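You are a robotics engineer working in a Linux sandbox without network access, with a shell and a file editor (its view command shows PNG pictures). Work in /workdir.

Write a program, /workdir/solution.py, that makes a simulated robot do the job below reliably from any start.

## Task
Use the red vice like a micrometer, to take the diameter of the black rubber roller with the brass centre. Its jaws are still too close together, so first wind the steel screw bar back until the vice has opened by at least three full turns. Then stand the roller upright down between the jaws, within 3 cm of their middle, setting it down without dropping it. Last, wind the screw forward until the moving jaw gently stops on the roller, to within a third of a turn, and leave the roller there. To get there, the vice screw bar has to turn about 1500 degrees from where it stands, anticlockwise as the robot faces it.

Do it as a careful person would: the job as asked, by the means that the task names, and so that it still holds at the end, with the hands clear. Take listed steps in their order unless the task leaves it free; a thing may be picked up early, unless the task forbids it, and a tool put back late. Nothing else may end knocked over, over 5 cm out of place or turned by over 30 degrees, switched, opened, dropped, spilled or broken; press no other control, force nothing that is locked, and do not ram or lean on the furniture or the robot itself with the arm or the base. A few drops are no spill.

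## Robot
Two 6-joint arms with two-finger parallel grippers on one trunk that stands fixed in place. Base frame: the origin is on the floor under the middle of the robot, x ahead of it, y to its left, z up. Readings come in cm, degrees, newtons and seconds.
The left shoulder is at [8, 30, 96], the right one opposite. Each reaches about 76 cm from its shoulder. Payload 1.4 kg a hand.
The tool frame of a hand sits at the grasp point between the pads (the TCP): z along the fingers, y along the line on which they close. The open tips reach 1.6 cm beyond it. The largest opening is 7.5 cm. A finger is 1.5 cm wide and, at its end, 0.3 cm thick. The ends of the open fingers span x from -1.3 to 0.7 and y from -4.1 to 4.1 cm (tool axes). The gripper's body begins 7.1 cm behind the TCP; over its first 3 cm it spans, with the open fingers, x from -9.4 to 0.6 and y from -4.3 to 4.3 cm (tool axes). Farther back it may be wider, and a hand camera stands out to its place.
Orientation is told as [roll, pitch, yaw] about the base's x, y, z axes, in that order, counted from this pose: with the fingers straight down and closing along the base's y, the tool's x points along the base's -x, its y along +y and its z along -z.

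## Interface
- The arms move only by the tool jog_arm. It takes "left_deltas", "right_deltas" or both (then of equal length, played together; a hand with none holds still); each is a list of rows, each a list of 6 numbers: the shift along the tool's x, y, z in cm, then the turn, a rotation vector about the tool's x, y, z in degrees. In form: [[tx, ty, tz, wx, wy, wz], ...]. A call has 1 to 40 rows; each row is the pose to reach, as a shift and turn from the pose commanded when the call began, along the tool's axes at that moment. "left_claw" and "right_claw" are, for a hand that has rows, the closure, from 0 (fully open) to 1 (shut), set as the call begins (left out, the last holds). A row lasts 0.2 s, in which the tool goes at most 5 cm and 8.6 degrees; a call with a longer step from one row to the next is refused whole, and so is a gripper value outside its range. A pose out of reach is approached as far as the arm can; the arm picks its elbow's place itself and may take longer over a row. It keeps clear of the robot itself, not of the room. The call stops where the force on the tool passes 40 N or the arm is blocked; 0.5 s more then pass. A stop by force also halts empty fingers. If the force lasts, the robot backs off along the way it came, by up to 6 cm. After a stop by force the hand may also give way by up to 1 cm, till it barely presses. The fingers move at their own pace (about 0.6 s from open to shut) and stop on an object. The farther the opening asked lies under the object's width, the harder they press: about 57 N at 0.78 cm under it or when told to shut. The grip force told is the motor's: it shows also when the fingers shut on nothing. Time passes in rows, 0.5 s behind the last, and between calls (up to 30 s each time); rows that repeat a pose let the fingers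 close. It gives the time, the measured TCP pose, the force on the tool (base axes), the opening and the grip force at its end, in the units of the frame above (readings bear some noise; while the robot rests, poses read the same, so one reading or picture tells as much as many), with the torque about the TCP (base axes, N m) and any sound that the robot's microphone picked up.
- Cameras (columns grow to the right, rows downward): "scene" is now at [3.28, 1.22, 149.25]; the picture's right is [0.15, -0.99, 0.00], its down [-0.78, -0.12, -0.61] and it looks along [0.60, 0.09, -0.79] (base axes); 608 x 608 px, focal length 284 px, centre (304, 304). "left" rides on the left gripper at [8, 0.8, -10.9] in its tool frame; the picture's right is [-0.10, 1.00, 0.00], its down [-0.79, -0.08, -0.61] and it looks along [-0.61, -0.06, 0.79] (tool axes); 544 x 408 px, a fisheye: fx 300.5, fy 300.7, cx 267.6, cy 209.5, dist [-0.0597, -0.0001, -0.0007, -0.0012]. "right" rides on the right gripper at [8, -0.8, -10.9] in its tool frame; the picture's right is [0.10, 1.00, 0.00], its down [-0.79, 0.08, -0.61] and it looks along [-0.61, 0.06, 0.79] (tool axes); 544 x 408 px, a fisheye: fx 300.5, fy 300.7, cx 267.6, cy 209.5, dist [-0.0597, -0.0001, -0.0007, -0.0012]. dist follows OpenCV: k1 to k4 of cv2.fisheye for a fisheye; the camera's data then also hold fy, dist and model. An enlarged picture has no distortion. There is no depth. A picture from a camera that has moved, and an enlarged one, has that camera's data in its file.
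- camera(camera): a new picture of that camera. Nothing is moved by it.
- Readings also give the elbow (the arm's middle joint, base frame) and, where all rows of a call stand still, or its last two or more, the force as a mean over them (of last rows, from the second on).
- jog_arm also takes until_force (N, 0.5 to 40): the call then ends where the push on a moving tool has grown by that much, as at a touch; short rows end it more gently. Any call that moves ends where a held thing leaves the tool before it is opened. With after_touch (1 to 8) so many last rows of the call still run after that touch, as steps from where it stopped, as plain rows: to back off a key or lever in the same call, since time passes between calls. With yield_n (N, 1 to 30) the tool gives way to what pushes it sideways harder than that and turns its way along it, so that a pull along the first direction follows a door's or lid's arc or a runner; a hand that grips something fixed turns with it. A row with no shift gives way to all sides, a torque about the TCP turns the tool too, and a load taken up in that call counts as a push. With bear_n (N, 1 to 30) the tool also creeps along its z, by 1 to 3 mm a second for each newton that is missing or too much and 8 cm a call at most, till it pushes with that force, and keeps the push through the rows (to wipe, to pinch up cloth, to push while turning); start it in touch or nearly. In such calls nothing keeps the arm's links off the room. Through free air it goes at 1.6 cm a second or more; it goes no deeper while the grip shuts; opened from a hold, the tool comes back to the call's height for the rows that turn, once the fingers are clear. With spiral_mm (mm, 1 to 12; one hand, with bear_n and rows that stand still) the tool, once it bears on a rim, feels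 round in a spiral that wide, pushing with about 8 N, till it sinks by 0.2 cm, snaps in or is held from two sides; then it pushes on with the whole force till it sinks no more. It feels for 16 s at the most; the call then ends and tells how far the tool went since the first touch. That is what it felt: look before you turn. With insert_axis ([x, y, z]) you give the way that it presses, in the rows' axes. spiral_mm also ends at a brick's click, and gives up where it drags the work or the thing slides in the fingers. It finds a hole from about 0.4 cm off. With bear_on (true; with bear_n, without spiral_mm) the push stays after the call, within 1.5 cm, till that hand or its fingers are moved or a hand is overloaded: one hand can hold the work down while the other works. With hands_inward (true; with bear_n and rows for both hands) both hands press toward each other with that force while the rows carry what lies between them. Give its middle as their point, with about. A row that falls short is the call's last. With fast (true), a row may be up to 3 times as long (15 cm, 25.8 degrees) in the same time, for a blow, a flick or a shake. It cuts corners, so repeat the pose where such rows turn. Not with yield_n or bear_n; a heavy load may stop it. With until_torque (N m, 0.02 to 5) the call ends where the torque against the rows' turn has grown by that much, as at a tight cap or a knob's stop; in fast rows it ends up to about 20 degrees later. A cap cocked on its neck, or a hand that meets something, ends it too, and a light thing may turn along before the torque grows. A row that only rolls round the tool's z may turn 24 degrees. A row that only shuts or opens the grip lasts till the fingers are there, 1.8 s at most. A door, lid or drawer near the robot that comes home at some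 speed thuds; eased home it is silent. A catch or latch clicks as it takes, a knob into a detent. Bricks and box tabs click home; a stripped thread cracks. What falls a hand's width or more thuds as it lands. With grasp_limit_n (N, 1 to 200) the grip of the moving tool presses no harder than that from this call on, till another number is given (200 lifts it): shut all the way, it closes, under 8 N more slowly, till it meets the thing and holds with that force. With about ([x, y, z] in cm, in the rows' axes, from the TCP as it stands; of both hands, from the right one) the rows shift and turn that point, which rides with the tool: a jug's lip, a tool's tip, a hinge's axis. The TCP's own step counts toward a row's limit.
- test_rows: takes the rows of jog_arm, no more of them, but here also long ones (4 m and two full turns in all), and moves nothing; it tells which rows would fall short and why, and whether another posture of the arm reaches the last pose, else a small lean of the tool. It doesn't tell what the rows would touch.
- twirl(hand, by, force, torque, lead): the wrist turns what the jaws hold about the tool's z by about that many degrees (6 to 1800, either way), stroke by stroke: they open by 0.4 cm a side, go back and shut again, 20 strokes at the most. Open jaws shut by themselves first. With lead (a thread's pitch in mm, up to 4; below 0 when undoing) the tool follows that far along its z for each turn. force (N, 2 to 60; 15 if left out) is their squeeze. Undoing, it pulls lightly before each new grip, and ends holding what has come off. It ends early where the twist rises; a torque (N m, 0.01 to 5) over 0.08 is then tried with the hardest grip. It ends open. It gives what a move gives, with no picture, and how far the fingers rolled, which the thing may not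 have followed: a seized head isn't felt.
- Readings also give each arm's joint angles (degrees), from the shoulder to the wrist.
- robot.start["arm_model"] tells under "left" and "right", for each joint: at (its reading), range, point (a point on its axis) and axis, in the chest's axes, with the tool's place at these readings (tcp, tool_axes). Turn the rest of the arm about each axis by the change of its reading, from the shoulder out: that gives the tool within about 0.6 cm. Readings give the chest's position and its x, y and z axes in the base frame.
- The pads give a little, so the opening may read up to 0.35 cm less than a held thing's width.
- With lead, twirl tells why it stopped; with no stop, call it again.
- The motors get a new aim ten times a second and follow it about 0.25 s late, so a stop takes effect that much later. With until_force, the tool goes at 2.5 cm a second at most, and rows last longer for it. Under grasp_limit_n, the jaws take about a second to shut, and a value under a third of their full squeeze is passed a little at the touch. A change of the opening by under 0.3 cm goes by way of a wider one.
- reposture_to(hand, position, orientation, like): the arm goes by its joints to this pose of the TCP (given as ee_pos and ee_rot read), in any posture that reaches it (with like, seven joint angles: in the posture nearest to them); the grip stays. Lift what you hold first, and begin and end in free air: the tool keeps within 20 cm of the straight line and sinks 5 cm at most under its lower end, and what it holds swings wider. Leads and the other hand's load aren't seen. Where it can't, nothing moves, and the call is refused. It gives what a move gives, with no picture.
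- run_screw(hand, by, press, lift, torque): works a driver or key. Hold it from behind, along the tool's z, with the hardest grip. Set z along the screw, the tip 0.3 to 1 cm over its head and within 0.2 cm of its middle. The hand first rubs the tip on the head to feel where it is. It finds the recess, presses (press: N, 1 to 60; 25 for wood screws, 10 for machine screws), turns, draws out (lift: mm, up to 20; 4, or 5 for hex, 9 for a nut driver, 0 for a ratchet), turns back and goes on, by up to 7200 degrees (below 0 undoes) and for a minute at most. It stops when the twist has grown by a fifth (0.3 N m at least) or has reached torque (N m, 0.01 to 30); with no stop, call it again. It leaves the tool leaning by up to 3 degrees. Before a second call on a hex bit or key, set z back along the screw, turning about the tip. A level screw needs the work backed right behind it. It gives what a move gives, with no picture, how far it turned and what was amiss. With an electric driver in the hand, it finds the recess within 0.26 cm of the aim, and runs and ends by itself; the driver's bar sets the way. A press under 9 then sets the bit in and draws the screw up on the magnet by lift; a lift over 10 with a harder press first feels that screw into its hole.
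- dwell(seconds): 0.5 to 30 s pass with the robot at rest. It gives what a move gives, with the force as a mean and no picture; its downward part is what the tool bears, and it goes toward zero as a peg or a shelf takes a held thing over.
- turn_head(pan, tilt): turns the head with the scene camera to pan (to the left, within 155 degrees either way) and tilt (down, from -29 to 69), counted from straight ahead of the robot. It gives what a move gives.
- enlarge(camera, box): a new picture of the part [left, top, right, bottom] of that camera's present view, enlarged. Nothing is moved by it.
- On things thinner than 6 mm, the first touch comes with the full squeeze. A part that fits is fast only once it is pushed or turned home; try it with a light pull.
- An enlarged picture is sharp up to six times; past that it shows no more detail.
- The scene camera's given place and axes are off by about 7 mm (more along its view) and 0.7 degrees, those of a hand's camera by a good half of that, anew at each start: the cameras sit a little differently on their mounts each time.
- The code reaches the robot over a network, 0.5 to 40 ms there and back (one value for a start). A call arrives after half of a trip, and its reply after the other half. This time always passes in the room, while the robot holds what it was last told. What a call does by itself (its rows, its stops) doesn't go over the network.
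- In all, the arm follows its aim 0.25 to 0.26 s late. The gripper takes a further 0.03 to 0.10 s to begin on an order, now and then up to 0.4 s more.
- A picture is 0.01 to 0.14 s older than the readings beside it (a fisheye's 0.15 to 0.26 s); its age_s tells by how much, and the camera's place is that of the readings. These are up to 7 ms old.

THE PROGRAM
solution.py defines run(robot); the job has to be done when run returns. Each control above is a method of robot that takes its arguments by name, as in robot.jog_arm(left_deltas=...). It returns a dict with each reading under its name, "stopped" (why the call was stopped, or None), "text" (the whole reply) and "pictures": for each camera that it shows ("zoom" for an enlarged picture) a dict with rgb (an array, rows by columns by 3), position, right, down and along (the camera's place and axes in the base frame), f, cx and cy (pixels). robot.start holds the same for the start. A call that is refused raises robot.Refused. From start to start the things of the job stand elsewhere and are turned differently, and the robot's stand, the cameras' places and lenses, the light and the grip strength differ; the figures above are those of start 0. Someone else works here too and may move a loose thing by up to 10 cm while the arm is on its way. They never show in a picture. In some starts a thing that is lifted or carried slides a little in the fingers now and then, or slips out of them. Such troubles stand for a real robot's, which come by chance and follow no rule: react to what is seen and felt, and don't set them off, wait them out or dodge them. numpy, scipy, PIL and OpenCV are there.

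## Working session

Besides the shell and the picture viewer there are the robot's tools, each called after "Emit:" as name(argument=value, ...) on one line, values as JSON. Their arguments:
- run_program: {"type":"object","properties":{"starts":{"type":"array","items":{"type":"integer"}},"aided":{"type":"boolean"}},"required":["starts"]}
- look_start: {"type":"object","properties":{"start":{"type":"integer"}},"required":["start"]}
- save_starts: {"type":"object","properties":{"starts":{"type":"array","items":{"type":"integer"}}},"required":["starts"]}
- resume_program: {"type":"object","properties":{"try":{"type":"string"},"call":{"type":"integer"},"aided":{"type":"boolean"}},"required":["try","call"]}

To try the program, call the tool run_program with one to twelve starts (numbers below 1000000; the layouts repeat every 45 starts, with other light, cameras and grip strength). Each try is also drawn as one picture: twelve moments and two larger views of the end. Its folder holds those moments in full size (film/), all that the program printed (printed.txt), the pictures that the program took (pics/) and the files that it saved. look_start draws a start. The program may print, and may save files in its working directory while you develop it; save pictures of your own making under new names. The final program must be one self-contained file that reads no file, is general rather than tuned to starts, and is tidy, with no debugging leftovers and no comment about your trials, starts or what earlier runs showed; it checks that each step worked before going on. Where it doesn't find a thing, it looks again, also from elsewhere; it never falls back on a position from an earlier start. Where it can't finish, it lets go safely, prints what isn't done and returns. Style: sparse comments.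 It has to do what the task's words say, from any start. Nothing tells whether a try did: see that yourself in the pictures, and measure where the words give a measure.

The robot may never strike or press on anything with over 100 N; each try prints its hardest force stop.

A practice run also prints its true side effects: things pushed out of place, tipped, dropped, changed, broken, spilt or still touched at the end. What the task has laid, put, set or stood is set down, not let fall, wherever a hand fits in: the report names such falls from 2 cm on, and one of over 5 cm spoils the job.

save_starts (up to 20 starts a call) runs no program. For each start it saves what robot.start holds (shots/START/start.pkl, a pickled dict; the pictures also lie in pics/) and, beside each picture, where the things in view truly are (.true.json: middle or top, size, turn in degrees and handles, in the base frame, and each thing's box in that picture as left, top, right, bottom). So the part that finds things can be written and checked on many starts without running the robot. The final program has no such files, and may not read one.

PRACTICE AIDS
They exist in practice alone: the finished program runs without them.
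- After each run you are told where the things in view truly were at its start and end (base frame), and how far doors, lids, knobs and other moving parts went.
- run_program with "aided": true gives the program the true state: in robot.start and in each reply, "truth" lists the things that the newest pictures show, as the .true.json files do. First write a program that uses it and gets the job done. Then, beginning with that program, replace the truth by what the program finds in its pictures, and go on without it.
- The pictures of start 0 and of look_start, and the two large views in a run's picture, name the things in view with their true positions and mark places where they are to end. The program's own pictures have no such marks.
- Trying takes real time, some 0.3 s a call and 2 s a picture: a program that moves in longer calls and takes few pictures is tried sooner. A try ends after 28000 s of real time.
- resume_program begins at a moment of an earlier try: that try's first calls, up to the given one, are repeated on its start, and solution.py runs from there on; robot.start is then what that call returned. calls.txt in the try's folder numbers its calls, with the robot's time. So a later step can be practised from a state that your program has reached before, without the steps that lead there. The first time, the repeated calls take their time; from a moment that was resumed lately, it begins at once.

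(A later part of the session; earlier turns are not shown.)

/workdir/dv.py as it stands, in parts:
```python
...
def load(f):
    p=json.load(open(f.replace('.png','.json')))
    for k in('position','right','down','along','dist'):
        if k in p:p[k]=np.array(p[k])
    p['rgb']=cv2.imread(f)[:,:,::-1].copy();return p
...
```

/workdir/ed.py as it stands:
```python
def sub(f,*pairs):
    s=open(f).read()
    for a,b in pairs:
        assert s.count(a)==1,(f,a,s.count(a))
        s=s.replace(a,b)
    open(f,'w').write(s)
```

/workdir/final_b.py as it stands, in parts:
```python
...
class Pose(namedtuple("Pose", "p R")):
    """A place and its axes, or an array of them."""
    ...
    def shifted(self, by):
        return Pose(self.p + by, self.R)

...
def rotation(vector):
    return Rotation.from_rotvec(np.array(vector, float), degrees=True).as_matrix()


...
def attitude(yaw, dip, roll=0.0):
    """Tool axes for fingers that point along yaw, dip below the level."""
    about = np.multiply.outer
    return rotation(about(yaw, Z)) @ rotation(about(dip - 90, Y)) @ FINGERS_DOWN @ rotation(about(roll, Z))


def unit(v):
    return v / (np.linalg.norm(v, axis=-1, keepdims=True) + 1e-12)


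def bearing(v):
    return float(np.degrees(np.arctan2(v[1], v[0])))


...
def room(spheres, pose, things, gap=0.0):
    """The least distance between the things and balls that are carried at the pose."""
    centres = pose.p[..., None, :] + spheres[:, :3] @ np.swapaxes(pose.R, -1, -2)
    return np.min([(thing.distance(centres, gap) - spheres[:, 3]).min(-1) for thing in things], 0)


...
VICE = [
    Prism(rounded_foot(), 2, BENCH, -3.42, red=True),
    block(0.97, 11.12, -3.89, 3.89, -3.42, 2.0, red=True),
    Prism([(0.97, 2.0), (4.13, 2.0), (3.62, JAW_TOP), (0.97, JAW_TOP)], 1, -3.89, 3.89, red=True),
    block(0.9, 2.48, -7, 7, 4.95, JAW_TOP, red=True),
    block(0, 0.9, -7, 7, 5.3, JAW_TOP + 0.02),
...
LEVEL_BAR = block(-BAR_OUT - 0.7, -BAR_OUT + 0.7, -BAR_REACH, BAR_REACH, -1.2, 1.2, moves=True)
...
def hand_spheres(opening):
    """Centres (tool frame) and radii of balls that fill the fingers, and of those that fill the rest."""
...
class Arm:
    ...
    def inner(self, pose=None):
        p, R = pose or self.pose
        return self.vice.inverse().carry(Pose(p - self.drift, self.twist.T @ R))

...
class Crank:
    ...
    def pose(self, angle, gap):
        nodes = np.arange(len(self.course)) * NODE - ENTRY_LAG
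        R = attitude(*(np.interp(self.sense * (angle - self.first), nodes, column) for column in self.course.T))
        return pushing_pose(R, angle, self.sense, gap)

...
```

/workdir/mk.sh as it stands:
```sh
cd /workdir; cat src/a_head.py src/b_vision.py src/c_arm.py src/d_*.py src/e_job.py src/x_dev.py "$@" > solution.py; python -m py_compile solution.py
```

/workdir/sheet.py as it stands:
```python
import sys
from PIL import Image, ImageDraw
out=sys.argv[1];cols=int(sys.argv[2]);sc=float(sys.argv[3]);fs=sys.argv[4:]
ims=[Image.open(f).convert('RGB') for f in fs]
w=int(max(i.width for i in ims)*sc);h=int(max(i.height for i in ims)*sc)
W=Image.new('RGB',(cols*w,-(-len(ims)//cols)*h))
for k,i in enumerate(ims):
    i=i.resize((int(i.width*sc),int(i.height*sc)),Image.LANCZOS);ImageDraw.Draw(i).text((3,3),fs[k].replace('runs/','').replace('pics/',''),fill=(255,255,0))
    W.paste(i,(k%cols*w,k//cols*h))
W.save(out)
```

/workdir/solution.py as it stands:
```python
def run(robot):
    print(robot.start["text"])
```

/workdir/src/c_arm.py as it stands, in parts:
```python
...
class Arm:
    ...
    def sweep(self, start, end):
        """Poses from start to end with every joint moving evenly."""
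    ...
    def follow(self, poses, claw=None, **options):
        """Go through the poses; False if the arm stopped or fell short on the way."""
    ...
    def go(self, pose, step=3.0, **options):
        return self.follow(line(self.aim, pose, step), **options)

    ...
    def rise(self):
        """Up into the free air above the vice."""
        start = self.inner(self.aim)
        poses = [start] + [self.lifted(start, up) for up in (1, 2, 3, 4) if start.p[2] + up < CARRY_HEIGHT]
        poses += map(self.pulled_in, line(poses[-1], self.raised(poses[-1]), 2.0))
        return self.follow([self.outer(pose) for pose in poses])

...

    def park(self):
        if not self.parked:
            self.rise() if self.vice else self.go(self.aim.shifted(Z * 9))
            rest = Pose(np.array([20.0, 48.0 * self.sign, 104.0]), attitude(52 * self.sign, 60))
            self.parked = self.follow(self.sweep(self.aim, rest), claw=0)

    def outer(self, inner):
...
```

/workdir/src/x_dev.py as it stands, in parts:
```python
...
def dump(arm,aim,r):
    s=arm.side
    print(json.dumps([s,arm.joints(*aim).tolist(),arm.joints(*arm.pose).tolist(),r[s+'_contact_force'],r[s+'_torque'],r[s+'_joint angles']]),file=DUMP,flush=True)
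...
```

```bash
cd /workdir && cp final_b.py solution.py && cat > startroom.py <<'E'
import pickle,json,glob,numpy as np
import final_b as S
from final_b import *
np.set_printoptions(precision=1,suppress=True,linewidth=200)
class R: pass
seen={}
for d in sorted(glob.glob('shots/*'),key=lambda d:int(d.split('/')[1])):
    n=int(d.split('/')[1]); st=pickle.load(open(d+'/start.pkl','rb'))
    T={}
    for f in glob.glob(d+'/pics/*.true.json'):
        for t in json.load(open(f))['things']: T.setdefault(t['name'],[]).append(t)
    b=T['vice screw bar'][0]
    Rv=rotation(Z*bearing(-np.array(b['axis'])));V=Pose(np.array(b['pivot'])+Rv@[10.75+(b['now']-2880)/600,0,0],Rv)
    r=R();r.start=st
    for side in('left','right'):
        a=Arm(r,side);a.vice=V;a.drift=np.zeros(3)
        sp=np.vstack(hand_spheres(7.5))
        def rm(by): return float(room(sp,a.inner(a.pose.shifted(by)),VICE+[LEVEL_BAR],5.0))
        up=[rm(Z*h) for h in range(0,13)]
        if min(up)<6:
            ro=np.array(T['bumper roller'][0]['centre']) if 'bumper roller' in T else None
            diag=[rm(Z*h-X*min(h*2,6)) for h in np.arange(0,13,.5)]
            back=[rm(-X*h) for h in np.arange(0,6.1,.5)]+[rm(Z*h-X*6) for h in range(0,13)]
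            seen.setdefault((n%45,side),[]).append((n,a.pose.p,V.p,round(bearing(Rv[:,0])),round(up[0],1),round(min(up),1),round(min(diag),1),round(min(back),1),ro))
for k in sorted(seen):
    for e in seen[k][:2]: print(k,*e)
E
python startroom.py
```

```text
(0, 'left') 0 [39.8 29.8 88.5] [60.8 19.8 89.6] 45 5.2 5.2 5.1 4.7 [72.8 35.1 88.9]
(0, 'left') 45 [39.8 30.1 88.5] [60.8 19.8 89.6] 45 5.4 5.4 5.1 4.9 [72.8 35.1 88.9]
(1, 'left') 1 [39.9 30.1 88.5] [57.3 16.3 89.6] 45 5.4 5.4 5.4 5.4 [69.4 38.3 88.9]
(1, 'left') 46 [39.9 29.9 88.5] [57.3 16.3 89.6] 45 5.2 5.2 5.2 5.2 [69.4 38.3 88.9]
(4, 'left') 4 [30.3 29.8 89.2] [50.2 23.4 89.6] 45 1.8 1.8 1.8 1.8 [61.1 38.2 88.9]
(4, 'left') 49 [30.3 29.8 89.2] [50.2 23.4 89.6] 45 1.8 1.8 1.8 1.8 [61.1 38.2 88.9]
(5, 'left') 5 [39.8 30.  88.6] [50.2 16.3 89.6] 45 1.2 1.2 1.0 0.8 [62.2 36.8 88.9]
(5, 'left') 410 [39.8 30.2 88.6] [50.2 16.3 89.6] 45 1.3 1.3 1.2 1.0 [62.2 36.8 88.9]
(6, 'right') 6 [ 30.5 -30.   88.4] [ 52.  -24.   89.6] 0 2.3 2.3 2.3 2.3 [ 77.8 -20.3  88.9]
(6, 'right') 411 [ 30.4 -30.   88.4] [ 52.  -24.   89.6] 0 2.3 2.3 2.3 2.3 [ 77.8 -20.3  88.9]
(9, 'left') 9 [39.7 30.3 88.6] [53.8 12.8 89.6] 45 5.5 5.5 5.5 5.5 [63.2 32.4 88.9]
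(9, 'left') 414 [39.7 30.3 88.7] [53.8 12.8 89.6] 45 5.6 5.6 5.6 5.6 [63.2 32.4 88.9]
(11, 'left') 11 [39.8 29.9 87.2] [53.8 19.8 89.6] 45 0.3 0.3 0.3 0.3 [66.4 38.3 88.9]
(11, 'left') 416 [39.9 29.8 87.3] [53.8 19.8 89.6] 45 0.1 0.1 0.1 0.1 [66.4 38.3 88.9]
(17, 'right') 17 [ 30.6 -29.9  88.4] [ 52.  -24.   89.6] 0 2.2 2.2 2.2 2.2 [ 77.4 -16.7  88.9]
(17, 'right') 422 [ 30.5 -29.7  88.4] [ 52.  -24.   89.6] 0 2.3 2.3 2.3 2.3 [ 77.4 -16.7  88.9]
(18, 'right') 18 [ 30.7 -30.   88.4] [ 52.  -24.   89.6] 0 2.1 2.1 2.1 2.1 [ 69.2 -19.7  88.9]
(18, 'right') 423 [ 30.6 -30.   88.4] [ 52.  -24.   89.6] 0 2.2 2.2 2.2 2.2 [ 69.2 -19.7  88.9]
(19, 'left') 19 [39.5 30.3 88.7] [57.3 16.3 89.6] 45 5.6 5.6 5.6 5.6 [73.4 35.9 88.9]
(19, 'left') 424 [39.6 30.3 88.7] [57.3 16.3 89.6] 45 5.6 5.6 5.6 5.6 [73.4 35.9 88.9]
(20, 'left') 20 [40.  30.  88.4] [53.8 12.8 89.6] 45 5.1 5.1 5.1 5.1 [67.5 34.4 88.9]
(20, 'left') 425 [39.9 30.  88.4] [53.8 12.8 89.6] 45 5.2 5.2 5.2 5.2 [67.5 34.4 88.9]
(22, 'left') 22 [39.8 29.7 88.6] [57.3 16.3 89.6] 45 5.1 5.1 5.1 5.1 [65.6 30.  88.9]
(22, 'left') 427 [39.8 30.  88.6] [57.3 16.3 89.6] 45 5.2 5.2 5.2 5.2 [65.6 30.  88.9]
(23, 'left') 23 [39.7 30.1 88.6] [53.8 12.8 89.6] 45 5.5 5.5 5.5 5.5 [64.1 29.  88.9]
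(23, 'left') 428 [39.7 30.  88.5] [53.8 12.8 89.6] 45 5.3 5.3 5.3 5.3 [64.1 29.  88.9]
(26, 'left') 26 [39.8 30.1 88.5] [57.3 16.3 89.6] 45 5.3 5.3 5.3 5.3 [72.8 35.8 88.9]
(26, 'left') 431 [39.8 30.3 88.5] [57.3 16.3 89.6] 45 5.5 5.5 5.5 5.5 [72.8 35.8 88.9]
(30, 'right') 30 [ 30.5 -30.   88.4] [ 52.  -24.   89.6] 0 2.3 2.3 2.3 2.3 [ 71.6 -20.5  88.9]
(30, 'right') 435 [ 30.5 -30.   88.4] [ 52.  -24.   89.6] 0 2.3 2.3 2.3 2.3 [ 71.6 -20.5  88.9]
(31, 'left') 31 [39.5 30.3 87.2] [53.8 19.8 89.6] 45 0.7 0.7 0.7 0.7 [64.  37.5 88.9]
(31, 'left') 436 [39.6 29.8 87.2] [53.8 19.8 89.6] 45 0.3 0.3 0.3 0.3 [64.  37.5 88.9]
(32, 'left') 32 [39.8 29.8 88.5] [57.3 16.3 89.6] 45 5.2 5.2 5.2 5.2 [65.6 35.2 88.9]
(32, 'left') 437 [39.8 30.2 88.5] [57.3 16.3 89.6] 45 5.5 5.5 5.5 5.5 [65.6 35.2 88.9]
(39, 'left') 39 [39.6 30.  89.3] [57.3 16.3 89.6] 45 5.3 5.3 5.3 5.3 [75.8 37.2 88.9]
(39, 'left') 444 [39.7 30.3 89.4] [57.3 16.3 89.6] 45 5.5 5.5 5.5 5.5 [75.8 37.2 88.9]
(42, 'left') 42 [39.8 30.3 88.6] [57.3 16.3 89.6] 45 5.5 5.5 5.5 5.5 [74.5 36.7 88.9]
(42, 'left') 402 [39.7 29.8 88.5] [57.3 16.3 89.6] 45 5.2 5.2 5.2 5.2 [74.5 36.7 88.9]
(43, 'left') 43 [30.7 30.2 88.5] [53.8 19.8 89.6] 45 5.7 5.7 5.7 5.7 [61.7 35.6 88.9]
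(43, 'left') 403 [30.7 29.9 88.5] [53.8 19.8 89.6] 45 5.6 5.6 5.6 5.6 [61.7 35.6 88.9]
```

```bash
cd /workdir && python - <<'E'
import glob,json,pickle,numpy as np
np.set_printoptions(precision=1,suppress=True,linewidth=200)
for n in (11,416,461,31,436,481,5,410,4):
    try: st=pickle.load(open(f'shots/{n}/start.pkl','rb'))
    except Exception as e: print(n,e);continue
    print(n,st['left_ee_pos'],st['left_ee_rot'],st['left_contact_force'],st['left_torque'],st['left_joint angles'])
rows=[]
for d in sorted(glob.glob('runs/*/dump.txt')):
    n=int(d.split('start')[1].split('/')[0])
    L=[json.loads(l) for l in open(d).readlines()[:4]]
    if len(L)<4 or int(d[5:8])<12: continue
    f=[np.linalg.norm(l[3]) for l in L]
    if max(f)>10 or n%45 in(11,31,5): print(d,n%45,np.array(f))
done={int(d.split('start')[1])%45 for d in glob.glob('runs/*')}
print('never run',set(range(45))-done)
late={}
for d in glob.glob('runs/*'):
    late[int(d.split('start')[1])%45]=max(late.get(int(d.split('start')[1])%45,0),int(d[5:8]))
print(sorted(late.items()))
E
python sheet.py v/a.png 3 0.95 shots/11/pics/000_left.png shots/31/pics/000_left.png shots/5/pics/000_left.png shots/416/pics/000_left.png shots/436/pics/000_left.png shots/4/pics/000_left.png
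```

```text
11 [39.78, 29.95, 87.21] [0.3, -0.2, -0.6] [-0.3, 0.1, -1.0] [-0.01, 0.0, 0.02] [0.3, 27.6, 0.0, 95.0, 57.3, 90.3, -0.3]
416 [39.92, 29.75, 87.26] [-0.4, -0.4, -0.6] [0.7, -0.2, -0.7] [-0.02, 0.0, 0.0] [0.3, 27.6, 0.0, 94.8, 57.1, 89.6, -0.3]
461 [39.57, 30.17, 87.25] [0.3, 0.4, 0.5] [0.4, 0.1, -0.3] [0.01, -0.02, 0.01] [-0.2, 27.7, 0.0, 94.9, 57.8, 90.3, 0.3]
31 [39.52, 30.28, 87.22] [0.5, 0.3, 0.0] [0.4, 1.3, 0.0] [0.0, 0.01, -0.03] [-0.2, 27.5, 0.0, 95.1, 57.6, 90.5, -0.2]
436 [39.56, 29.8, 87.24] [-0.3, 0.2, -0.6] [0.7, -0.2, 0.0] [0.01, -0.01, -0.01] [0.2, 27.5, 0.0, 95.1, 57.6, 89.7, -0.4]
481 [39.52, 30.09, 87.16] [0.0, 0.5, -0.3] [-0.4, 0.3, -0.8] [0.01, 0.02, 0.01] [-0.1, 27.7, 0.0, 95.1, 57.7, 90.0, -0.4]
5 [39.8, 30.04, 88.58] [0.1, -0.3, -0.3] [0.1, -0.6, 0.4] [0.0, -0.03, -0.01] [0.0, 26.6, 0.0, 93.2, 59.8, 90.1, -0.3]
410 [39.77, 30.17, 88.56] [-0.2, -0.2, 0.0] [-0.7, 0.2, 0.2] [0.0, 0.03, -0.01] [-0.3, 26.7, 0.0, 93.2, 60.0, 89.8, -0.3]
4 [30.29, 29.78, 89.18] [-0.4, 0.6, -0.5] [-0.2, -0.5, 0.3] [0.0, -0.01, 0.01] [0.3, 7.4, 0.0, 117.3, 55.9, 89.6, -0.2]
runs/012_start5/dump.txt 5 [3.5 2.8 1.9 4.6]
runs/030_start1046/dump.txt 11 [33.9  1.9  3.5  5.5]
never run {35, 36, 7, 9, 12, 13, 18, 19, 20, 22, 23, 26, 31}
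[(0, 29), (1, 2), (2, 20), (3, 29), (4, 14), (5, 12), (6, 29), (8, 14), (10, 20), (11, 31), (14, 29), (15, 29), (16, 17), (17, 29), (21, 29), (24, 20), (25, 29), (27, 27), (28, 27), (29, 14), (30, 27), (32, 29), (33, 27), (34, 27), (37, 27), (38, 17), (39, 29), (40, 27), (41, 29), (42, 18), (43, 27), (44, 27)]
```

View /workdir/v/a.png

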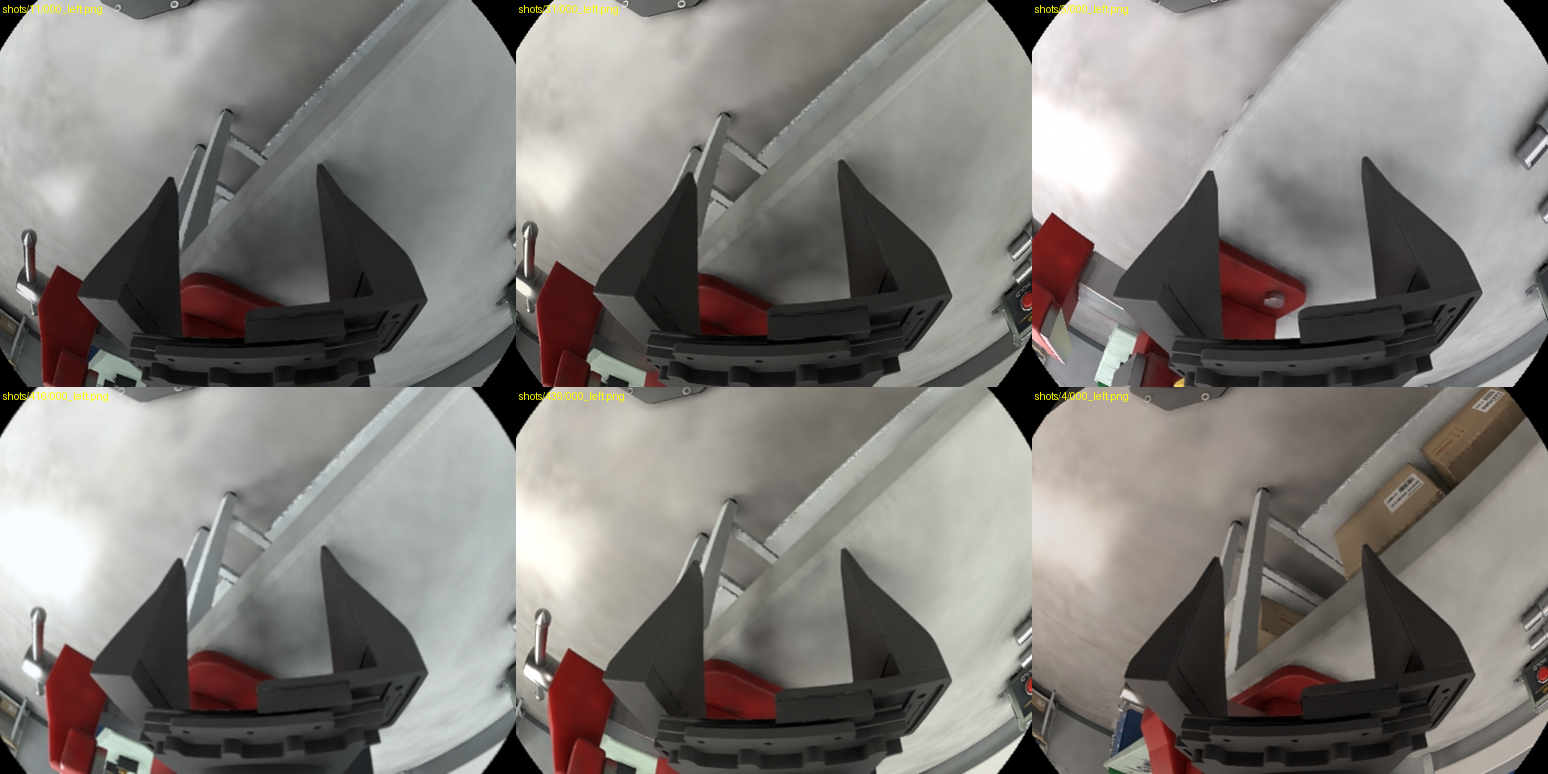

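```bash
cd /workdir && python - <<'E'
import glob,json,pickle,numpy as np
np.set_printoptions(precision=1,suppress=True,linewidth=200)
out={};starts=set()
for d in sorted(glob.glob('shots/*'),key=lambda d:int(d.split('/')[1])):
    n=int(d.split('/')[1]); st=pickle.load(open(d+'/start.pkl','rb'))
    for side in('left','right'):
        p=np.array(st[side+'_ee_pos']);starts.add((side,round(p[0]/3)*3,round(p[1]/3)*3,round(p[2])))
        for f in glob.glob(d+'/pics/*.true.json'):
            for t in json.load(open(f))['things']:
                c=np.array(t['centre'])
                if 'vice' not in t['name'] and np.linalg.norm((c-p)[:2])<24: out[(n%45,side,t['name'],tuple(np.round(c)))]=(c-p,t.get('size'),t.get('yaw'))
for k in sorted(out): print(k[:3],*out[k])
print(sorted(starts))
E
grep -h TROUBLE runs/0[12]*/log.txt | cut -c1-60 | sed 's/\[.*//' | sort | uniq -c; ls runs | wc -l
```

```text
(1, 'left', 'drive shaft') [-0.9 18.6 -2.3] [22.0, 2.4, 2.4] -44.0
(2, 'left', 'drive shaft') [-0.2 10.9 -2.3] [22.0, 2.4, 2.4] -44.0
(2, 'left', 'drive shaft') [ 5.4 16.8 -2.3] [22.0, 2.4, 2.4] -41.0
(3, 'left', 'drive shaft') [ 1.5 18.  -2.3] [22.0, 2.4, 2.4] -44.0
(5, 'left', 'bumper roller') [22.4  6.5  0.3] [5.2, 5.2, 7.9] 135.0
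(8, 'left', 'drive shaft') [ 1.8 18.6 -2.3] [22.0, 2.4, 2.4] -44.0
(9, 'left', 'bumper roller') [23.4  2.2  0.3] [5.2, 5.2, 7.9] 121.0
(9, 'left', 'drive shaft') [-1.6 22.  -2.4] [22.0, 2.4, 2.4] -44.0
(10, 'left', 'drive shaft') [ 7.   4.  -2.4] [22.0, 2.4, 2.4] -44.0
(10, 'left', 'drive shaft') [12.6  9.9 -2.4] [22.0, 2.4, 2.4] -41.0
(12, 'left', 'drive shaft') [ 4.5 21.1 -2.3] [22.0, 2.4, 2.4] -44.0
(13, 'left', 'drive shaft') [-0.2 16.2 -2.3] [22.0, 2.4, 2.4] -44.0
(13, 'left', 'drive shaft') [ 5.4 22.  -2.3] [22.0, 2.4, 2.4] -41.0
(14, 'right', 'air press left button') [  8.4 -17.9   0.2] None None
(14, 'right', 'bushed bracket') [ -8.5 -14.7  -1.7] [11.4, 4.8, 3.4] -131.0
(14, 'right', 'pressed-in bush') [ -8.7 -15.   -0.7] None None
(15, 'right', 'air press left button') [  8.4 -18.1   0.1] None None
(15, 'right', 'bushed bracket') [ -8.5 -14.9  -1.8] [11.4, 4.8, 3.4] -131.0
(15, 'right', 'pressed-in bush') [ -8.7 -15.2  -0.8] None None
(16, 'left', 'drive shaft') [ 8.8 11.5 -2.3] [22.0, 2.4, 2.4] -44.0
(16, 'left', 'drive shaft') [14.4 17.3 -2.3] [22.0, 2.4, 2.4] -41.0
(19, 'left', 'drive shaft') [ 0.1 23.6 -2.5] [22.0, 2.4, 2.4] -44.0
(20, 'left', 'drive shaft') [-1.2 23.  -2.2] [22.0, 2.4, 2.4] -44.0
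(21, 'right', 'air press left button') [  8.8 -18.    0.1] None None
(21, 'right', 'bushed bracket') [ -8.1 -14.8  -1.8] [11.4, 4.8, 3.4] -131.0
(21, 'right', 'pressed-in bush') [ -8.3 -15.1  -0.8] None None
(23, 'left', 'drive shaft') [ 0.3 23.9 -2.4] [22.0, 2.4, 2.4] -44.0
(25, 'left', 'drive shaft') [ 9.6 12.1 -2.6] [22.0, 2.4, 2.4] -44.0
(25, 'left', 'drive shaft') [15.2 17.9 -2.6] [22.0, 2.4, 2.4] -41.0
(26, 'left', 'drive shaft') [ 0.1 23.6 -2.3] [22.0, 2.4, 2.4] -44.0
(27, 'left', 'drive shaft') [ 3.  19.5 -2.3] [22.0, 2.4, 2.4] -44.0
(28, 'left', 'drive shaft') [12.3 14.7 -2.4] [22.0, 2.4, 2.4] -44.0
(29, 'left', 'bumper roller') [23.  -5.4  0.4] [5.2, 5.2, 7.9] 119.0
(29, 'left', 'drive shaft') [-4.4 15.4 -2.3] [22.0, 2.4, 2.4] -44.0
(29, 'left', 'drive shaft') [ 1.2 21.2 -2.3] [22.0, 2.4, 2.4] -41.0
(33, 'left', 'drive shaft') [ 2.7 19.  -2.8] [22.0, 2.4, 2.4] -44.0
(35, 'left', 'drive shaft') [ 2.6 19.2 -2.2] [22.0, 2.4, 2.4] -44.0
(36, 'left', 'drive shaft') [ 4.7 21.5 -2.4] [22.0, 2.4, 2.4] -44.0
(37, 'left', 'drive shaft') [ 7.3 17.6 -2.3] [22.0, 2.4, 2.4] -44.0
(38, 'left', 'drive shaft') [ 9.8 12.5 -2.3] [22.0, 2.4, 2.4] -44.0
(38, 'left', 'drive shaft') [15.3 18.4 -2.3] [22.0, 2.4, 2.4] -41.0
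(39, 'left', 'drive shaft') [ 0.3 23.7 -3.2] [22.0, 2.4, 2.4] -44.0
(41, 'left', 'drive shaft') [ 5.5 22.  -2.4] [22.0, 2.4, 2.4] -44.0
(44, 'left', 'drive shaft') [11.1 21.1 -2.3] [22.0, 2.4, 2.4] -44.0
[('left', 30, 30, 89), ('left', 39, 30, 87), ('left', 39, 30, 88), ('left', 39, 30, 89), ('left', 39, 30, 90), ('right', 18, -63, 89), ('right', 30, -30, 88), ('right', 39, -30, 88), ('right', 39, -30, 89)]
      4 TROUBLE neither hand can get at the roller 
      1 TROUBLE the fingers did not get hold of the roller 
      3 TROUBLE the fingers do not get round the roller 
      1 TROUBLE the jaw met nothing 
      3 TROUBLE the left arm was stopped on its way 
      4 TROUBLE the right hand's camera does not find the vice 
      6 TROUBLE the roller is not where it stood 
115
```

```bash
cd /workdir && python - <<'E'
from ed import sub
sub('src/c_arm.py',
('''    def park(self):
        if not self.parked:
            self.rise() if self.vice else self.go(self.aim.shifted(Z * 9))
            rest = Pose(np.array([20.0, 48.0 * self.sign, 104.0]), attitude(52 * self.sign, 60))
            self.parked = self.follow(self.sweep(self.aim, rest), claw=0)
''','''    def withdraw(self):
        """Back and then up, by feel, for the hand may stand under an overhang."""
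        top = self.aim.p[2] + 9
        for _ in range(3):
            back = self.aim.shifted(3 * unit((self.base - self.aim.p) * [1, 1, 0]) + Z / 2)
            if self.follow([back, back.shifted(Z * (top - back.p[2]))], until_force=20):
                return

    def park(self):
        if self.parked:
            return
        self.rise() if self.vice else self.withdraw()
        rest = Pose(np.array([20.0, 48.0 * self.sign, 104.0]), attitude(52 * self.sign, 60))
        for _ in range(2):
            self.parked = self.follow(self.sweep(self.aim, rest), claw=0)
            if np.linalg.norm(self.pose.p - rest.p) < 3:
                return
            # Where a move has fallen short, the robot's own aim shows only in free air.
            self.aim = self.pose
'''))
E
sh mk.sh && python -c "
print([(l,[n for n in range(1125,1170) if n%45==l]) for l in (11,31,7,9,12,13,18,19,20,22,23,26,35,36)])"
```

```text
[(11, [1136]), (31, [1156]), (7, [1132]), (9, [1134]), (12, [1137]), (13, [1138]), (18, [1143]), (19, [1144]), (20, [1145]), (22, [1147]), (23, [1148]), (26, [1151]), (35, [1160]), (36, [1161])]
```

Emit:
run_program(starts=[1046,1156,1132,1134,1137,1138,1143,1144,1145,1147,1148,1151], aided=true)

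```text
start 1046: the program ran to its end; ended at 590 s after 450 calls; force stops 0; side effects: none; picture: runs/032_start1046/film.png
truly, at the start (base frame, cm): vice screw bar middle [45.0, 11.1, 89.6], turned to 2880.0 degrees (shut 0.0, open 200.0); bumper roller middle [66.4, 38.3, 88.9], turned -49.0 degrees; vice jaw middle [50.3, 16.4, 92.0], slid to 4.8 (shut 0.0, open 8.0); drive shaft middle [41.2, 62.3, 86.2], turned -44.0 degrees; drive shaft middle [46.8, 68.2, 86.2], turned -41.0 degrees; demagnetiser hold button middle [57.6, 64.6, 89.3], slid to -0.0 (shut 0.0, open 0.4)
truly, at the end (base frame, cm): vice screw bar middle [44.9, 10.9, 89.6], turned to 3013.5 degrees (shut 0.0, open 200.0); bumper roller middle [51.6, 18.0, 95.1], turned -22.0 degrees; vice jaw middle [50.2, 16.2, 92.0], slid to 5.02 (shut 0.0, open 8.0); drive shaft middle [41.2, 62.3, 86.2], turned -44.0 degrees; drive shaft middle [46.8, 68.2, 86.2], turned -41.0 degrees; demagnetiser hold button middle [57.6, 64.6, 89.3], slid to -0.0 (shut 0.0, open 0.4)
truly, parts that move: vice screw bar turns from 0 (shut) to 200 (open) degrees: 2880 at the start, 2880 to 4333.3 on the way, 3013.5 at the end; vice jaw slides from 0 (shut) to 80 (open) mm: 48 at the start, 48 to 72.2 on the way, 50.2 at the end; demagnetiser hold button slides from 0 (shut) to 4 (open) mm: -0 at the start, -0 to -0 on the way, -0 at the end; runout gauge zero button slides from 0 (shut) to 4 (open) mm: -0 at the start, -0 to -0 on the way, -0 at the end; air press left button slides from 0 (shut) to 4 (open) mm: -0 at the start, -0 to -0 on the way, -0 at the end; pressed-in bush slides from 0 (shut) to 10 (open) mm: 0 at the start, 0 to 0 on the way, 0 at the end
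The vice reads 5.2 cm on the roller.

start 1156: the program ran to its end; ended at 559 s after 448 calls; force stops 0; side effects: none; picture: runs/032_start1156/film.png
truly, at the start (base frame, cm): vice screw bar middle [45.0, 11.1, 89.6], turned to 2880.0 degrees (shut 0.0, open 200.0); bumper roller middle [64.0, 37.5, 88.9], turned -145.0 degrees; vice jaw middle [50.3, 16.4, 92.0], slid to 4.8 (shut 0.0, open 8.0); drive shaft middle [41.8, 62.9, 86.2], turned -44.0 degrees; demagnetiser hold button middle [57.6, 64.6, 89.3], slid to -0.0 (shut 0.0, open 0.4); drive shaft middle [47.4, 68.7, 86.2], turned -41.0 degrees
truly, at the end (base frame, cm): vice screw bar middle [44.9, 10.9, 89.6], turned to 3014.5 degrees (shut 0.0, open 200.0); bumper roller middle [51.6, 18.0, 95.1], turned -124.0 degrees; vice jaw middle [50.2, 16.2, 92.0], slid to 5.02 (shut 0.0, open 8.0); drive shaft middle [41.8, 62.9, 86.2], turned -44.0 degrees; drive shaft middle [47.4, 68.7, 86.2], turned -41.0 degrees; demagnetiser hold button middle [57.6, 64.6, 89.3], slid to -0.0 (shut 0.0, open 0.4)
truly, parts that move: vice screw bar turns from 0 (shut) to 200 (open) degrees: 2880 at the start, 2880 to 4330.7 on the way, 3014.5 at the end; vice jaw slides from 0 (shut) to 80 (open) mm: 48 at the start, 48 to 72.2 on the way, 50.2 at the end; demagnetiser hold button slides from 0 (shut) to 4 (open) mm: -0 at the start, -0 to -0 on the way, -0 at the end; runout gauge zero button slides from 0 (shut) to 4 (open) mm: -0 at the start, -0 to -0 on the way, -0 at the end; air press left button slides from 0 (shut) to 4 (open) mm: -0 at the start, -0 to -0 on the way, -0 at the end; pressed-in bush slides from 0 (shut) to 10 (open) mm: 0 at the start, 0 to 0 on the way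, 0 at the end
The vice reads 5.2 cm on the roller.

start 1132: the program ran to its end; ended at 564 s after 444 calls; force stops 0; side effects: none; picture: runs/032_start1132/film.png
truly, at the start (base frame, cm): vice screw bar middle [52.1, 4.0, 89.6], turned to 2880.0 degrees (shut 0.0, open 200.0); bumper roller middle [68.2, 31.0, 88.9], turned 147.0 degrees; vice jaw middle [57.4, 9.3, 92.0], slid to 4.8 (shut 0.0, open 8.0); drive shaft middle [47.3, 54.2, 86.2], turned -44.0 degrees; drive shaft middle [52.9, 60.1, 86.2], turned -41.0 degrees; demagnetiser hold button middle [64.6, 57.6, 89.3], slid to -0.0 (shut 0.0, open 0.4)
truly, at the end (base frame, cm): vice screw bar middle [51.9, 3.9, 89.6], turned to 3013.6 degrees (shut 0.0, open 200.0); bumper roller middle [58.8, 10.8, 95.1], turned 169.0 degrees; vice jaw middle [57.2, 9.1, 92.0], slid to 5.02 (shut 0.0, open 8.0); drive shaft middle [47.3, 54.2, 86.2], turned -44.0 degrees; drive shaft middle [52.9, 60.1, 86.2], turned -41.0 degrees
truly, parts that move: vice screw bar turns from 0 (shut) to 200 (open) degrees: 2880 at the start, 2880 to 4322 on the way, 3013.6 at the end; vice jaw slides from 0 (shut) to 80 (open) mm: 48 at the start, 48 to 72 on the way, 50.2 at the end; demagnetiser hold button slides from 0 (shut) to 4 (open) mm: -0 at the start, -0 to -0 on the way, -0 at the end; runout gauge zero button slides from 0 (shut) to 4 (open) mm: -0 at the start, -0 to -0 on the way, -0 at the end; runout gauge power switch turns from 0 (shut) to 90 (open) degrees: 90 at the start, 90 to 90 on the way, 90 at the end; air press left button slides from 0 (shut) to 4 (open) mm: -0 at the start, -0 to -0 on the way, -0 at the end; pressed-in bush slides from 0 (shut) to 10 (open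) mm: 0 at the start, 0 to 0 on the way, 0 at the end
The vice reads 5.2 cm on the roller.

start 1134: the program ran to its end; ended at 571 s after 442 calls; force stops 0; side effects: none; picture: runs/032_start1134/film.png
truly, at the start (base frame, cm): vice screw bar middle [45.0, 4.0, 89.6], turned to 2880.0 degrees (shut 0.0, open 200.0); bumper roller middle [63.2, 32.4, 88.9], turned 121.0 degrees; vice jaw middle [50.3, 9.3, 92.0], slid to 4.8 (shut 0.0, open 8.0); drive shaft middle [38.2, 52.2, 86.2], turned -44.0 degrees; drive shaft middle [43.8, 58.1, 86.2], turned -41.0 degrees; demagnetiser hold button middle [57.6, 57.6, 89.3], slid to -0.0 (shut 0.0, open 0.4)
truly, at the end (base frame, cm): vice screw bar middle [44.9, 3.9, 89.6], turned to 3018.6 degrees (shut 0.0, open 200.0); bumper roller middle [51.6, 10.9, 95.1], turned 146.0 degrees; vice jaw middle [50.2, 9.1, 92.0], slid to 5.03 (shut 0.0, open 8.0); drive shaft middle [38.2, 52.2, 86.2], turned -44.0 degrees; drive shaft middle [43.8, 58.1, 86.2], turned -41.0 degrees; demagnetiser hold button middle [57.6, 57.6, 89.3], slid to -0.0 (shut 0.0, open 0.4)
truly, parts that move: vice screw bar turns from 0 (shut) to 200 (open) degrees: 2880 at the start, 2880 to 4325.9 on the way, 3018.6 at the end; vice jaw slides from 0 (shut) to 80 (open) mm: 48 at the start, 48 to 72.1 on the way, 50.3 at the end; demagnetiser hold button slides from 0 (shut) to 4 (open) mm: -0 at the start, -0 to -0 on the way, -0 at the end; runout gauge zero button slides from 0 (shut) to 4 (open) mm: -0 at the start, -0 to -0 on the way, -0 at the end; runout gauge power switch turns from 0 (shut) to 90 (open) degrees: 90 at the start, 90 to 90 on the way, 90 at the end; air press left button slides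 from 0 (shut) to 4 (open) mm: -0 at the start, -0 to -0 on the way, -0 at the end; pressed-in bush slides from 0 (shut) to 10 (open) mm: 0 at the start, 0 to 0 on the way, 0 at the end
The vice reads 5.2 cm on the roller.

start 1137: the program ran to its end; ended at 572 s after 454 calls; force stops 0; side effects: none; picture: runs/032_start1137/film.png
truly, at the start (base frame, cm): vice screw bar middle [52.1, 4.0, 89.6], turned to 2880.0 degrees (shut 0.0, open 200.0); bumper roller middle [68.0, 30.5, 88.9], turned -39.0 degrees; vice jaw middle [57.4, 9.3, 92.0], slid to 4.8 (shut 0.0, open 8.0); drive shaft middle [44.3, 51.2, 86.2], turned -44.0 degrees; drive shaft middle [49.9, 57.1, 86.2], turned -41.0 degrees; demagnetiser hold button middle [64.6, 57.6, 89.3], slid to -0.0 (shut 0.0, open 0.4)
truly, at the end (base frame, cm): vice screw bar middle [51.9, 3.9, 89.6], turned to 3012.1 degrees (shut 0.0, open 200.0); bumper roller middle [58.9, 10.7, 95.1], turned -11.0 degrees; vice jaw middle [57.2, 9.1, 92.0], slid to 5.02 (shut 0.0, open 8.0); drive shaft middle [44.3, 51.2, 86.2], turned -44.0 degrees; drive shaft middle [49.9, 57.1, 86.2], turned -41.0 degrees
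truly, parts that move: vice screw bar turns from 0 (shut) to 200 (open) degrees: 2880 at the start, 2880 to 4330 on the way, 3012.1 at the end; vice jaw slides from 0 (shut) to 80 (open) mm: 48 at the start, 48 to 72.2 on the way, 50.2 at the end; demagnetiser hold button slides from 0 (shut) to 4 (open) mm: -0 at the start, -0 to -0 on the way, -0 at the end; runout gauge zero button slides from 0 (shut) to 4 (open) mm: -0 at the start, -0 to -0 on the way, -0 at the end; runout gauge power switch turns from 0 (shut) to 90 (open) degrees: 90 at the start, 90 to 90 on the way, 90 at the end; air press left button slides from 0 (shut) to 4 (open) mm: -0 at the start, -0 to -0 on the way, -0 at the end; pressed-in bush slides from 0 (shut) to 10 (open) mm: 0 at the start, 0 to 0 on the way, 0 at the end
The vice reads 5.2 cm on the roller.

start 1138: the program ran to its end; ended at 538 s after 422 calls; force stops 0; side effects: none; picture: runs/032_start1138/film.png
truly, at the start (base frame, cm): vice screw bar middle [48.6, 0.5, 89.6], turned to 2880.0 degrees (shut 0.0, open 200.0); bumper roller middle [68.0, 25.0, 88.9], turned 148.0 degrees; vice jaw middle [53.9, 5.8, 92.0], slid to 4.8 (shut 0.0, open 8.0); drive shaft middle [39.5, 46.5, 86.2], turned -44.0 degrees; drive shaft middle [45.1, 52.3, 86.2], turned -41.0 degrees; demagnetiser hold button middle [61.1, 54.0, 89.3], slid to -0.0 (shut 0.0, open 0.4); runout gauge zero button middle [33.0, 73.6, 95.0], slid to -0.0 (shut 0.0, open 0.4)
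truly, at the end (base frame, cm): vice screw bar middle [48.4, 0.3, 89.6], turned to 3017.7 degrees (shut 0.0, open 200.0); bumper roller middle [55.2, 7.4, 95.1], turned 179.0 degrees; vice jaw middle [53.7, 5.6, 92.0], slid to 5.03 (shut 0.0, open 8.0); drive shaft middle [39.5, 46.5, 86.2], turned -44.0 degrees; drive shaft middle [45.1, 52.3, 86.2], turned -41.0 degrees; demagnetiser hold button middle [61.1, 54.0, 89.3], slid to -0.0 (shut 0.0, open 0.4)
truly, parts that move: vice screw bar turns from 0 (shut) to 200 (open) degrees: 2880 at the start, 2880 to 4325.2 on the way, 3017.7 at the end; vice jaw slides from 0 (shut) to 80 (open) mm: 48 at the start, 48 to 72.1 on the way, 50.3 at the end; demagnetiser hold button slides from 0 (shut) to 4 (open) mm: -0 at the start, -0 to -0 on the way, -0 at the end; runout gauge zero button slides from 0 (shut) to 4 (open) mm: -0 at the start, -0 to -0 on the way, -0 at the end; runout gauge power switch turns from 0 (shut) to 90 (open) degrees: 90 at the start, 90 to 90 on the way, 90 at the end; air press left button slides from 0 (shut) to 4 (open) mm: -0 at the start, -0 to -0 on the way, -0 at the end; pressed-in bush slides from 0 (shut) to 10 (open) mm: 0 at the start, 0 to 0 on the way, 0 at the end
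The vice reads 5.2 cm on the roller.

start 1143: the program ran to its end; ended at 590 s after 455 calls; force stops 0; side effects: none; picture: runs/032_start1143/film.png
truly, at the start (base frame, cm): vice screw bar middle [39.7, -24.0, 89.6], turned to 2880.0 degrees (shut 0.0, open 200.0); bumper roller middle [69.2, -19.7, 88.9], turned 83.0 degrees; vice jaw middle [47.2, -24.0, 92.0], slid to 4.8 (shut 0.0, open 8.0); drive shaft middle [70.6, 14.9, 86.2], turned -89.0 degrees; belt pulley middle [61.0, 58.8, 86.3], turned -93.0 degrees; drive shaft middle [78.7, 15.1, 86.2], turned -86.0 degrees; runout gauge zero button middle [80.4, 38.7, 95.0], slid to -0.0 (shut 0.0, open 0.4)
truly, at the end (base frame, cm): vice screw bar middle [39.5, -24.0, 89.6], turned to 3010.8 degrees (shut 0.0, open 200.0); bumper roller middle [49.2, -23.8, 95.1], turned 124.0 degrees; vice jaw middle [46.9, -24.0, 92.0], slid to 5.02 (shut 0.0, open 8.0)
truly, parts that move: vice screw bar turns from 0 (shut) to 200 (open) degrees: 2880 at the start, 2880 to 4320.1 on the way, 3010.8 at the end; vice jaw slides from 0 (shut) to 80 (open) mm: 48 at the start, 48 to 72 on the way, 50.2 at the end; runout gauge zero button slides from 0 (shut) to 4 (open) mm: -0 at the start, -0 to -0 on the way, -0 at the end; demagnetiser hold button slides from 0 (shut) to 4 (open) mm: -0 at the start, -0 to -0 on the way, -0 at the end; air press left button slides from 0 (shut) to 4 (open) mm: -0 at the start, -0 to -0 on the way, -0 at the end
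The vice reads 5.2 cm on the roller.

start 1144: the program ran to its end; ended at 555 s after 433 calls; force stops 0; side effects: none; picture: runs/032_start1144/film.png
truly, at the start (base frame, cm): vice screw bar middle [48.6, 7.6, 89.6], turned to 2880.0 degrees (shut 0.0, open 200.0); bumper roller middle [73.4, 35.9, 88.9], turned -57.0 degrees; vice jaw middle [53.9, 12.8, 92.0], slid to 4.8 (shut 0.0, open 8.0); drive shaft middle [39.7, 53.7, 86.2], turned -44.0 degrees; drive shaft middle [45.3, 59.5, 86.2], turned -41.0 degrees; demagnetiser hold button middle [61.1, 61.1, 89.3], slid to -0.0 (shut 0.0, open 0.4)
truly, at the end (base frame, cm): vice screw bar middle [48.4, 7.4, 89.6], turned to 3016.7 degrees (shut 0.0, open 200.0); bumper roller middle [55.3, 14.3, 95.1], turned -22.0 degrees; vice jaw middle [53.7, 12.7, 92.0], slid to 5.03 (shut 0.0, open 8.0); drive shaft middle [39.7, 53.7, 86.2], turned -44.0 degrees; drive shaft middle [45.3, 59.5, 86.2], turned -41.0 degrees; runout gauge zero button middle [33.0, 80.7, 95.0], slid to -0.0 (shut 0.0, open 0.4)
truly, parts that move: vice screw bar turns from 0 (shut) to 200 (open) degrees: 2880 at the start, 2880 to 4327.7 on the way, 3016.7 at the end; vice jaw slides from 0 (shut) to 80 (open) mm: 48 at the start, 48 to 72.1 on the way, 50.3 at the end; demagnetiser hold button slides from 0 (shut) to 4 (open) mm: -0 at the start, -0 to -0 on the way, -0 at the end; runout gauge zero button slides from 0 (shut) to 4 (open) mm: -0 at the start, -0 to -0 on the way, -0 at the end; runout gauge power switch turns from 0 (shut) to 90 (open) degrees: 90 at the start, 90 to 90 on the way, 90 at the end; air press left button slides from 0 (shut) to 4 (open) mm: -0 at the start, -0 to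 -0 on the way, -0 at the end; pressed-in bush slides from 0 (shut) to 10 (open) mm: 0 at the start, 0 to 0 on the way, 0 at the end
The vice reads 5.2 cm on the roller.

start 1145: the program ran to its end; ended at 575 s after 447 calls; force stops 0; side effects: none; picture: runs/032_start1145/film.png
truly, at the start (base frame, cm): vice screw bar middle [45.0, 4.0, 89.6], turned to 2880.0 degrees (shut 0.0, open 200.0); bumper roller middle [67.5, 34.4, 88.9], turned -31.0 degrees; vice jaw middle [50.3, 9.3, 92.0], slid to 4.8 (shut 0.0, open 8.0); drive shaft middle [38.7, 52.7, 86.2], turned -44.0 degrees; drive shaft middle [44.3, 58.5, 86.2], turned -41.0 degrees; demagnetiser hold button middle [57.6, 57.6, 89.3], slid to -0.0 (shut 0.0, open 0.4)
truly, at the end (base frame, cm): vice screw bar middle [44.9, 3.9, 89.6], turned to 3020.8 degrees (shut 0.0, open 200.0); bumper roller middle [51.8, 10.8, 95.1], turned -11.0 degrees; vice jaw middle [50.1, 9.1, 92.0], slid to 5.03 (shut 0.0, open 8.0); drive shaft middle [38.7, 52.7, 86.2], turned -44.0 degrees; drive shaft middle [44.3, 58.5, 86.2], turned -41.0 degrees; demagnetiser hold button middle [57.6, 57.6, 89.3], slid to -0.0 (shut 0.0, open 0.4)
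truly, parts that move: vice screw bar turns from 0 (shut) to 200 (open) degrees: 2880 at the start, 2880 to 4327.6 on the way, 3020.8 at the end; vice jaw slides from 0 (shut) to 80 (open) mm: 48 at the start, 48 to 72.1 on the way, 50.3 at the end; demagnetiser hold button slides from 0 (shut) to 4 (open) mm: -0 at the start, -0 to -0 on the way, -0 at the end; runout gauge zero button slides from 0 (shut) to 4 (open) mm: -0 at the start, -0 to -0 on the way, -0 at the end; runout gauge power switch turns from 0 (shut) to 90 (open) degrees: 90 at the start, 90 to 90 on the way, 90 at the end; air press left button slides from 0 (shut) to 4 (open) mm: -0 at the start, -0 to -0 on the way, -0 at the end; pressed-in bush slides from 0 (shut) to 10 (open) mm: 0 at the start, 0 to 0 on the way, 0 at the end
The vice reads 5.2 cm on the roller.

start 1147: the program ran to its end; ended at 611 s after 462 calls; force stops 0; side effects: none; picture: runs/032_start1147/film.png
truly, at the start (base frame, cm): vice screw bar middle [48.6, 7.6, 89.6], turned to 2880.0 degrees (shut 0.0, open 200.0); bumper roller middle [65.6, 30.0, 88.9], turned 56.0 degrees; vice jaw middle [53.9, 12.8, 92.0], slid to 4.8 (shut 0.0, open 8.0); drive shaft middle [41.3, 55.3, 86.2], turned -44.0 degrees; drive shaft middle [46.9, 61.2, 86.2], turned -41.0 degrees; demagnetiser hold button middle [61.1, 61.1, 89.3], slid to -0.0 (shut 0.0, open 0.4)
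truly, at the end (base frame, cm): vice screw bar middle [48.4, 7.4, 89.6], turned to 3016.8 degrees (shut 0.0, open 200.0); bumper roller middle [55.3, 14.4, 95.1], turned 75.0 degrees; vice jaw middle [53.7, 12.7, 92.0], slid to 5.03 (shut 0.0, open 8.0); drive shaft middle [41.3, 55.3, 86.2], turned -44.0 degrees; drive shaft middle [46.9, 61.2, 86.2], turned -41.0 degrees
truly, parts that move: vice screw bar turns from 0 (shut) to 200 (open) degrees: 2880 at the start, 2880 to 4335.5 on the way, 3016.8 at the end; vice jaw slides from 0 (shut) to 80 (open) mm: 48 at the start, 48 to 72.3 on the way, 50.3 at the end; demagnetiser hold button slides from 0 (shut) to 4 (open) mm: -0 at the start, -0 to -0 on the way, -0 at the end; runout gauge zero button slides from 0 (shut) to 4 (open) mm: -0 at the start, -0 to -0 on the way, -0 at the end; runout gauge power switch turns from 0 (shut) to 90 (open) degrees: 90 at the start, 90 to 90 on the way, 90 at the end; pressed-in bush slides from 0 (shut) to 10 (open) mm: 0 at the start, 0 to 0 on the way, 0 at the end; air press left button slides from 0 (shut) to 4 (open) mm: -0 at the start, -0 to -0 on the way, -0 at the end
The vice reads 5.2 cm on the roller.

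start 1148: the program ran to its end; ended at 555 s after 423 calls; force stops 0; side effects: none; picture: runs/032_start1148/film.png
truly, at the start (base frame, cm): vice screw bar middle [45.0, 4.0, 89.6], turned to 2880.0 degrees (shut 0.0, open 200.0); bumper roller middle [64.1, 29.0, 88.9], turned 112.0 degrees; vice jaw middle [50.3, 9.3, 92.0], slid to 4.8 (shut 0.0, open 8.0); drive shaft middle [40.0, 54.0, 86.2], turned -44.0 degrees; drive shaft middle [45.5, 59.8, 86.2], turned -41.0 degrees; demagnetiser hold button middle [57.6, 57.6, 89.3], slid to -0.0 (shut 0.0, open 0.4)
truly, at the end (base frame, cm): vice screw bar middle [44.9, 3.9, 89.6], turned to 3014.4 degrees (shut 0.0, open 200.0); bumper roller middle [51.7, 10.9, 95.1], turned 138.0 degrees; vice jaw middle [50.2, 9.1, 92.0], slid to 5.02 (shut 0.0, open 8.0); drive shaft middle [40.0, 54.0, 86.2], turned -44.0 degrees; drive shaft middle [45.5, 59.8, 86.2], turned -41.0 degrees; belt pulley middle [1.6, 77.7, 86.3], turned -48.0 degrees; demagnetiser hold button middle [57.6, 57.6, 89.3], slid to -0.0 (shut 0.0, open 0.4)
truly, parts that move: vice screw bar turns from 0 (shut) to 200 (open) degrees: 2880 at the start, 2880 to 4318.3 on the way, 3014.4 at the end; vice jaw slides from 0 (shut) to 80 (open) mm: 48 at the start, 48 to 72 on the way, 50.2 at the end; demagnetiser hold button slides from 0 (shut) to 4 (open) mm: -0 at the start, -0 to -0 on the way, -0 at the end; runout gauge zero button slides from 0 (shut) to 4 (open) mm: -0 at the start, -0 to -0 on the way, -0 at the end; runout gauge power switch turns from 0 (shut) to 90 (open) degrees: 90 at the start, 90 to 90 on the way, 90 at the end; air press left button slides from 0 (shut) to 4 (open) mm: -0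 at the start, -0 to -0 on the way, -0 at the end; pressed-in bush slides from 0 (shut) to 10 (open) mm: 0 at the start, 0 to 0 on the way, 0 at the end
The vice reads 5.2 cm on the roller.

start 1151: the program ran to its end; ended at 566 s after 436 calls; force stops 0; side effects: none; picture: runs/032_start1151/film.png
truly, at the start (base frame, cm): vice screw bar middle [48.6, 7.6, 89.6], turned to 2880.0 degrees (shut 0.0, open 200.0); bumper roller middle [72.8, 35.8, 88.9], turned 62.0 degrees; vice jaw middle [53.9, 12.8, 92.0], slid to 4.8 (shut 0.0, open 8.0); drive shaft middle [39.9, 53.9, 86.2], turned -44.0 degrees; drive shaft middle [45.5, 59.8, 86.2], turned -41.0 degrees; demagnetiser hold button middle [61.1, 61.1, 89.3], slid to -0.0 (shut 0.0, open 0.4)
truly, at the end (base frame, cm): vice screw bar middle [48.4, 7.4, 89.6], turned to 3015.7 degrees (shut 0.0, open 200.0); bumper roller middle [55.3, 14.3, 95.1], turned 101.0 degrees; vice jaw middle [53.7, 12.7, 92.0], slid to 5.03 (shut 0.0, open 8.0); drive shaft middle [39.9, 53.9, 86.2], turned -44.0 degrees; drive shaft middle [45.5, 59.8, 86.2], turned -41.0 degrees; runout gauge zero button middle [33.0, 80.7, 95.0], slid to -0.0 (shut 0.0, open 0.4)
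truly, parts that move: vice screw bar turns from 0 (shut) to 200 (open) degrees: 2880 at the start, 2880 to 4324 on the way, 3015.7 at the end; vice jaw slides from 0 (shut) to 80 (open) mm: 48 at the start, 48 to 72.1 on the way, 50.3 at the end; demagnetiser hold button slides from 0 (shut) to 4 (open) mm: -0 at the start, -0 to -0 on the way, -0 at the end; runout gauge zero button slides from 0 (shut) to 4 (open) mm: -0 at the start, -0 to -0 on the way, -0 at the end; air press left button slides from 0 (shut) to 4 (open) mm: -0 at the start, -0 to -0 on the way, -0 at the end; pressed-in bush slides from 0 (shut) to 10 (open) mm: 0 at the start, 0 to 0 on the way, 0 at the end
The vice reads 5.2 cm on the roller.
```

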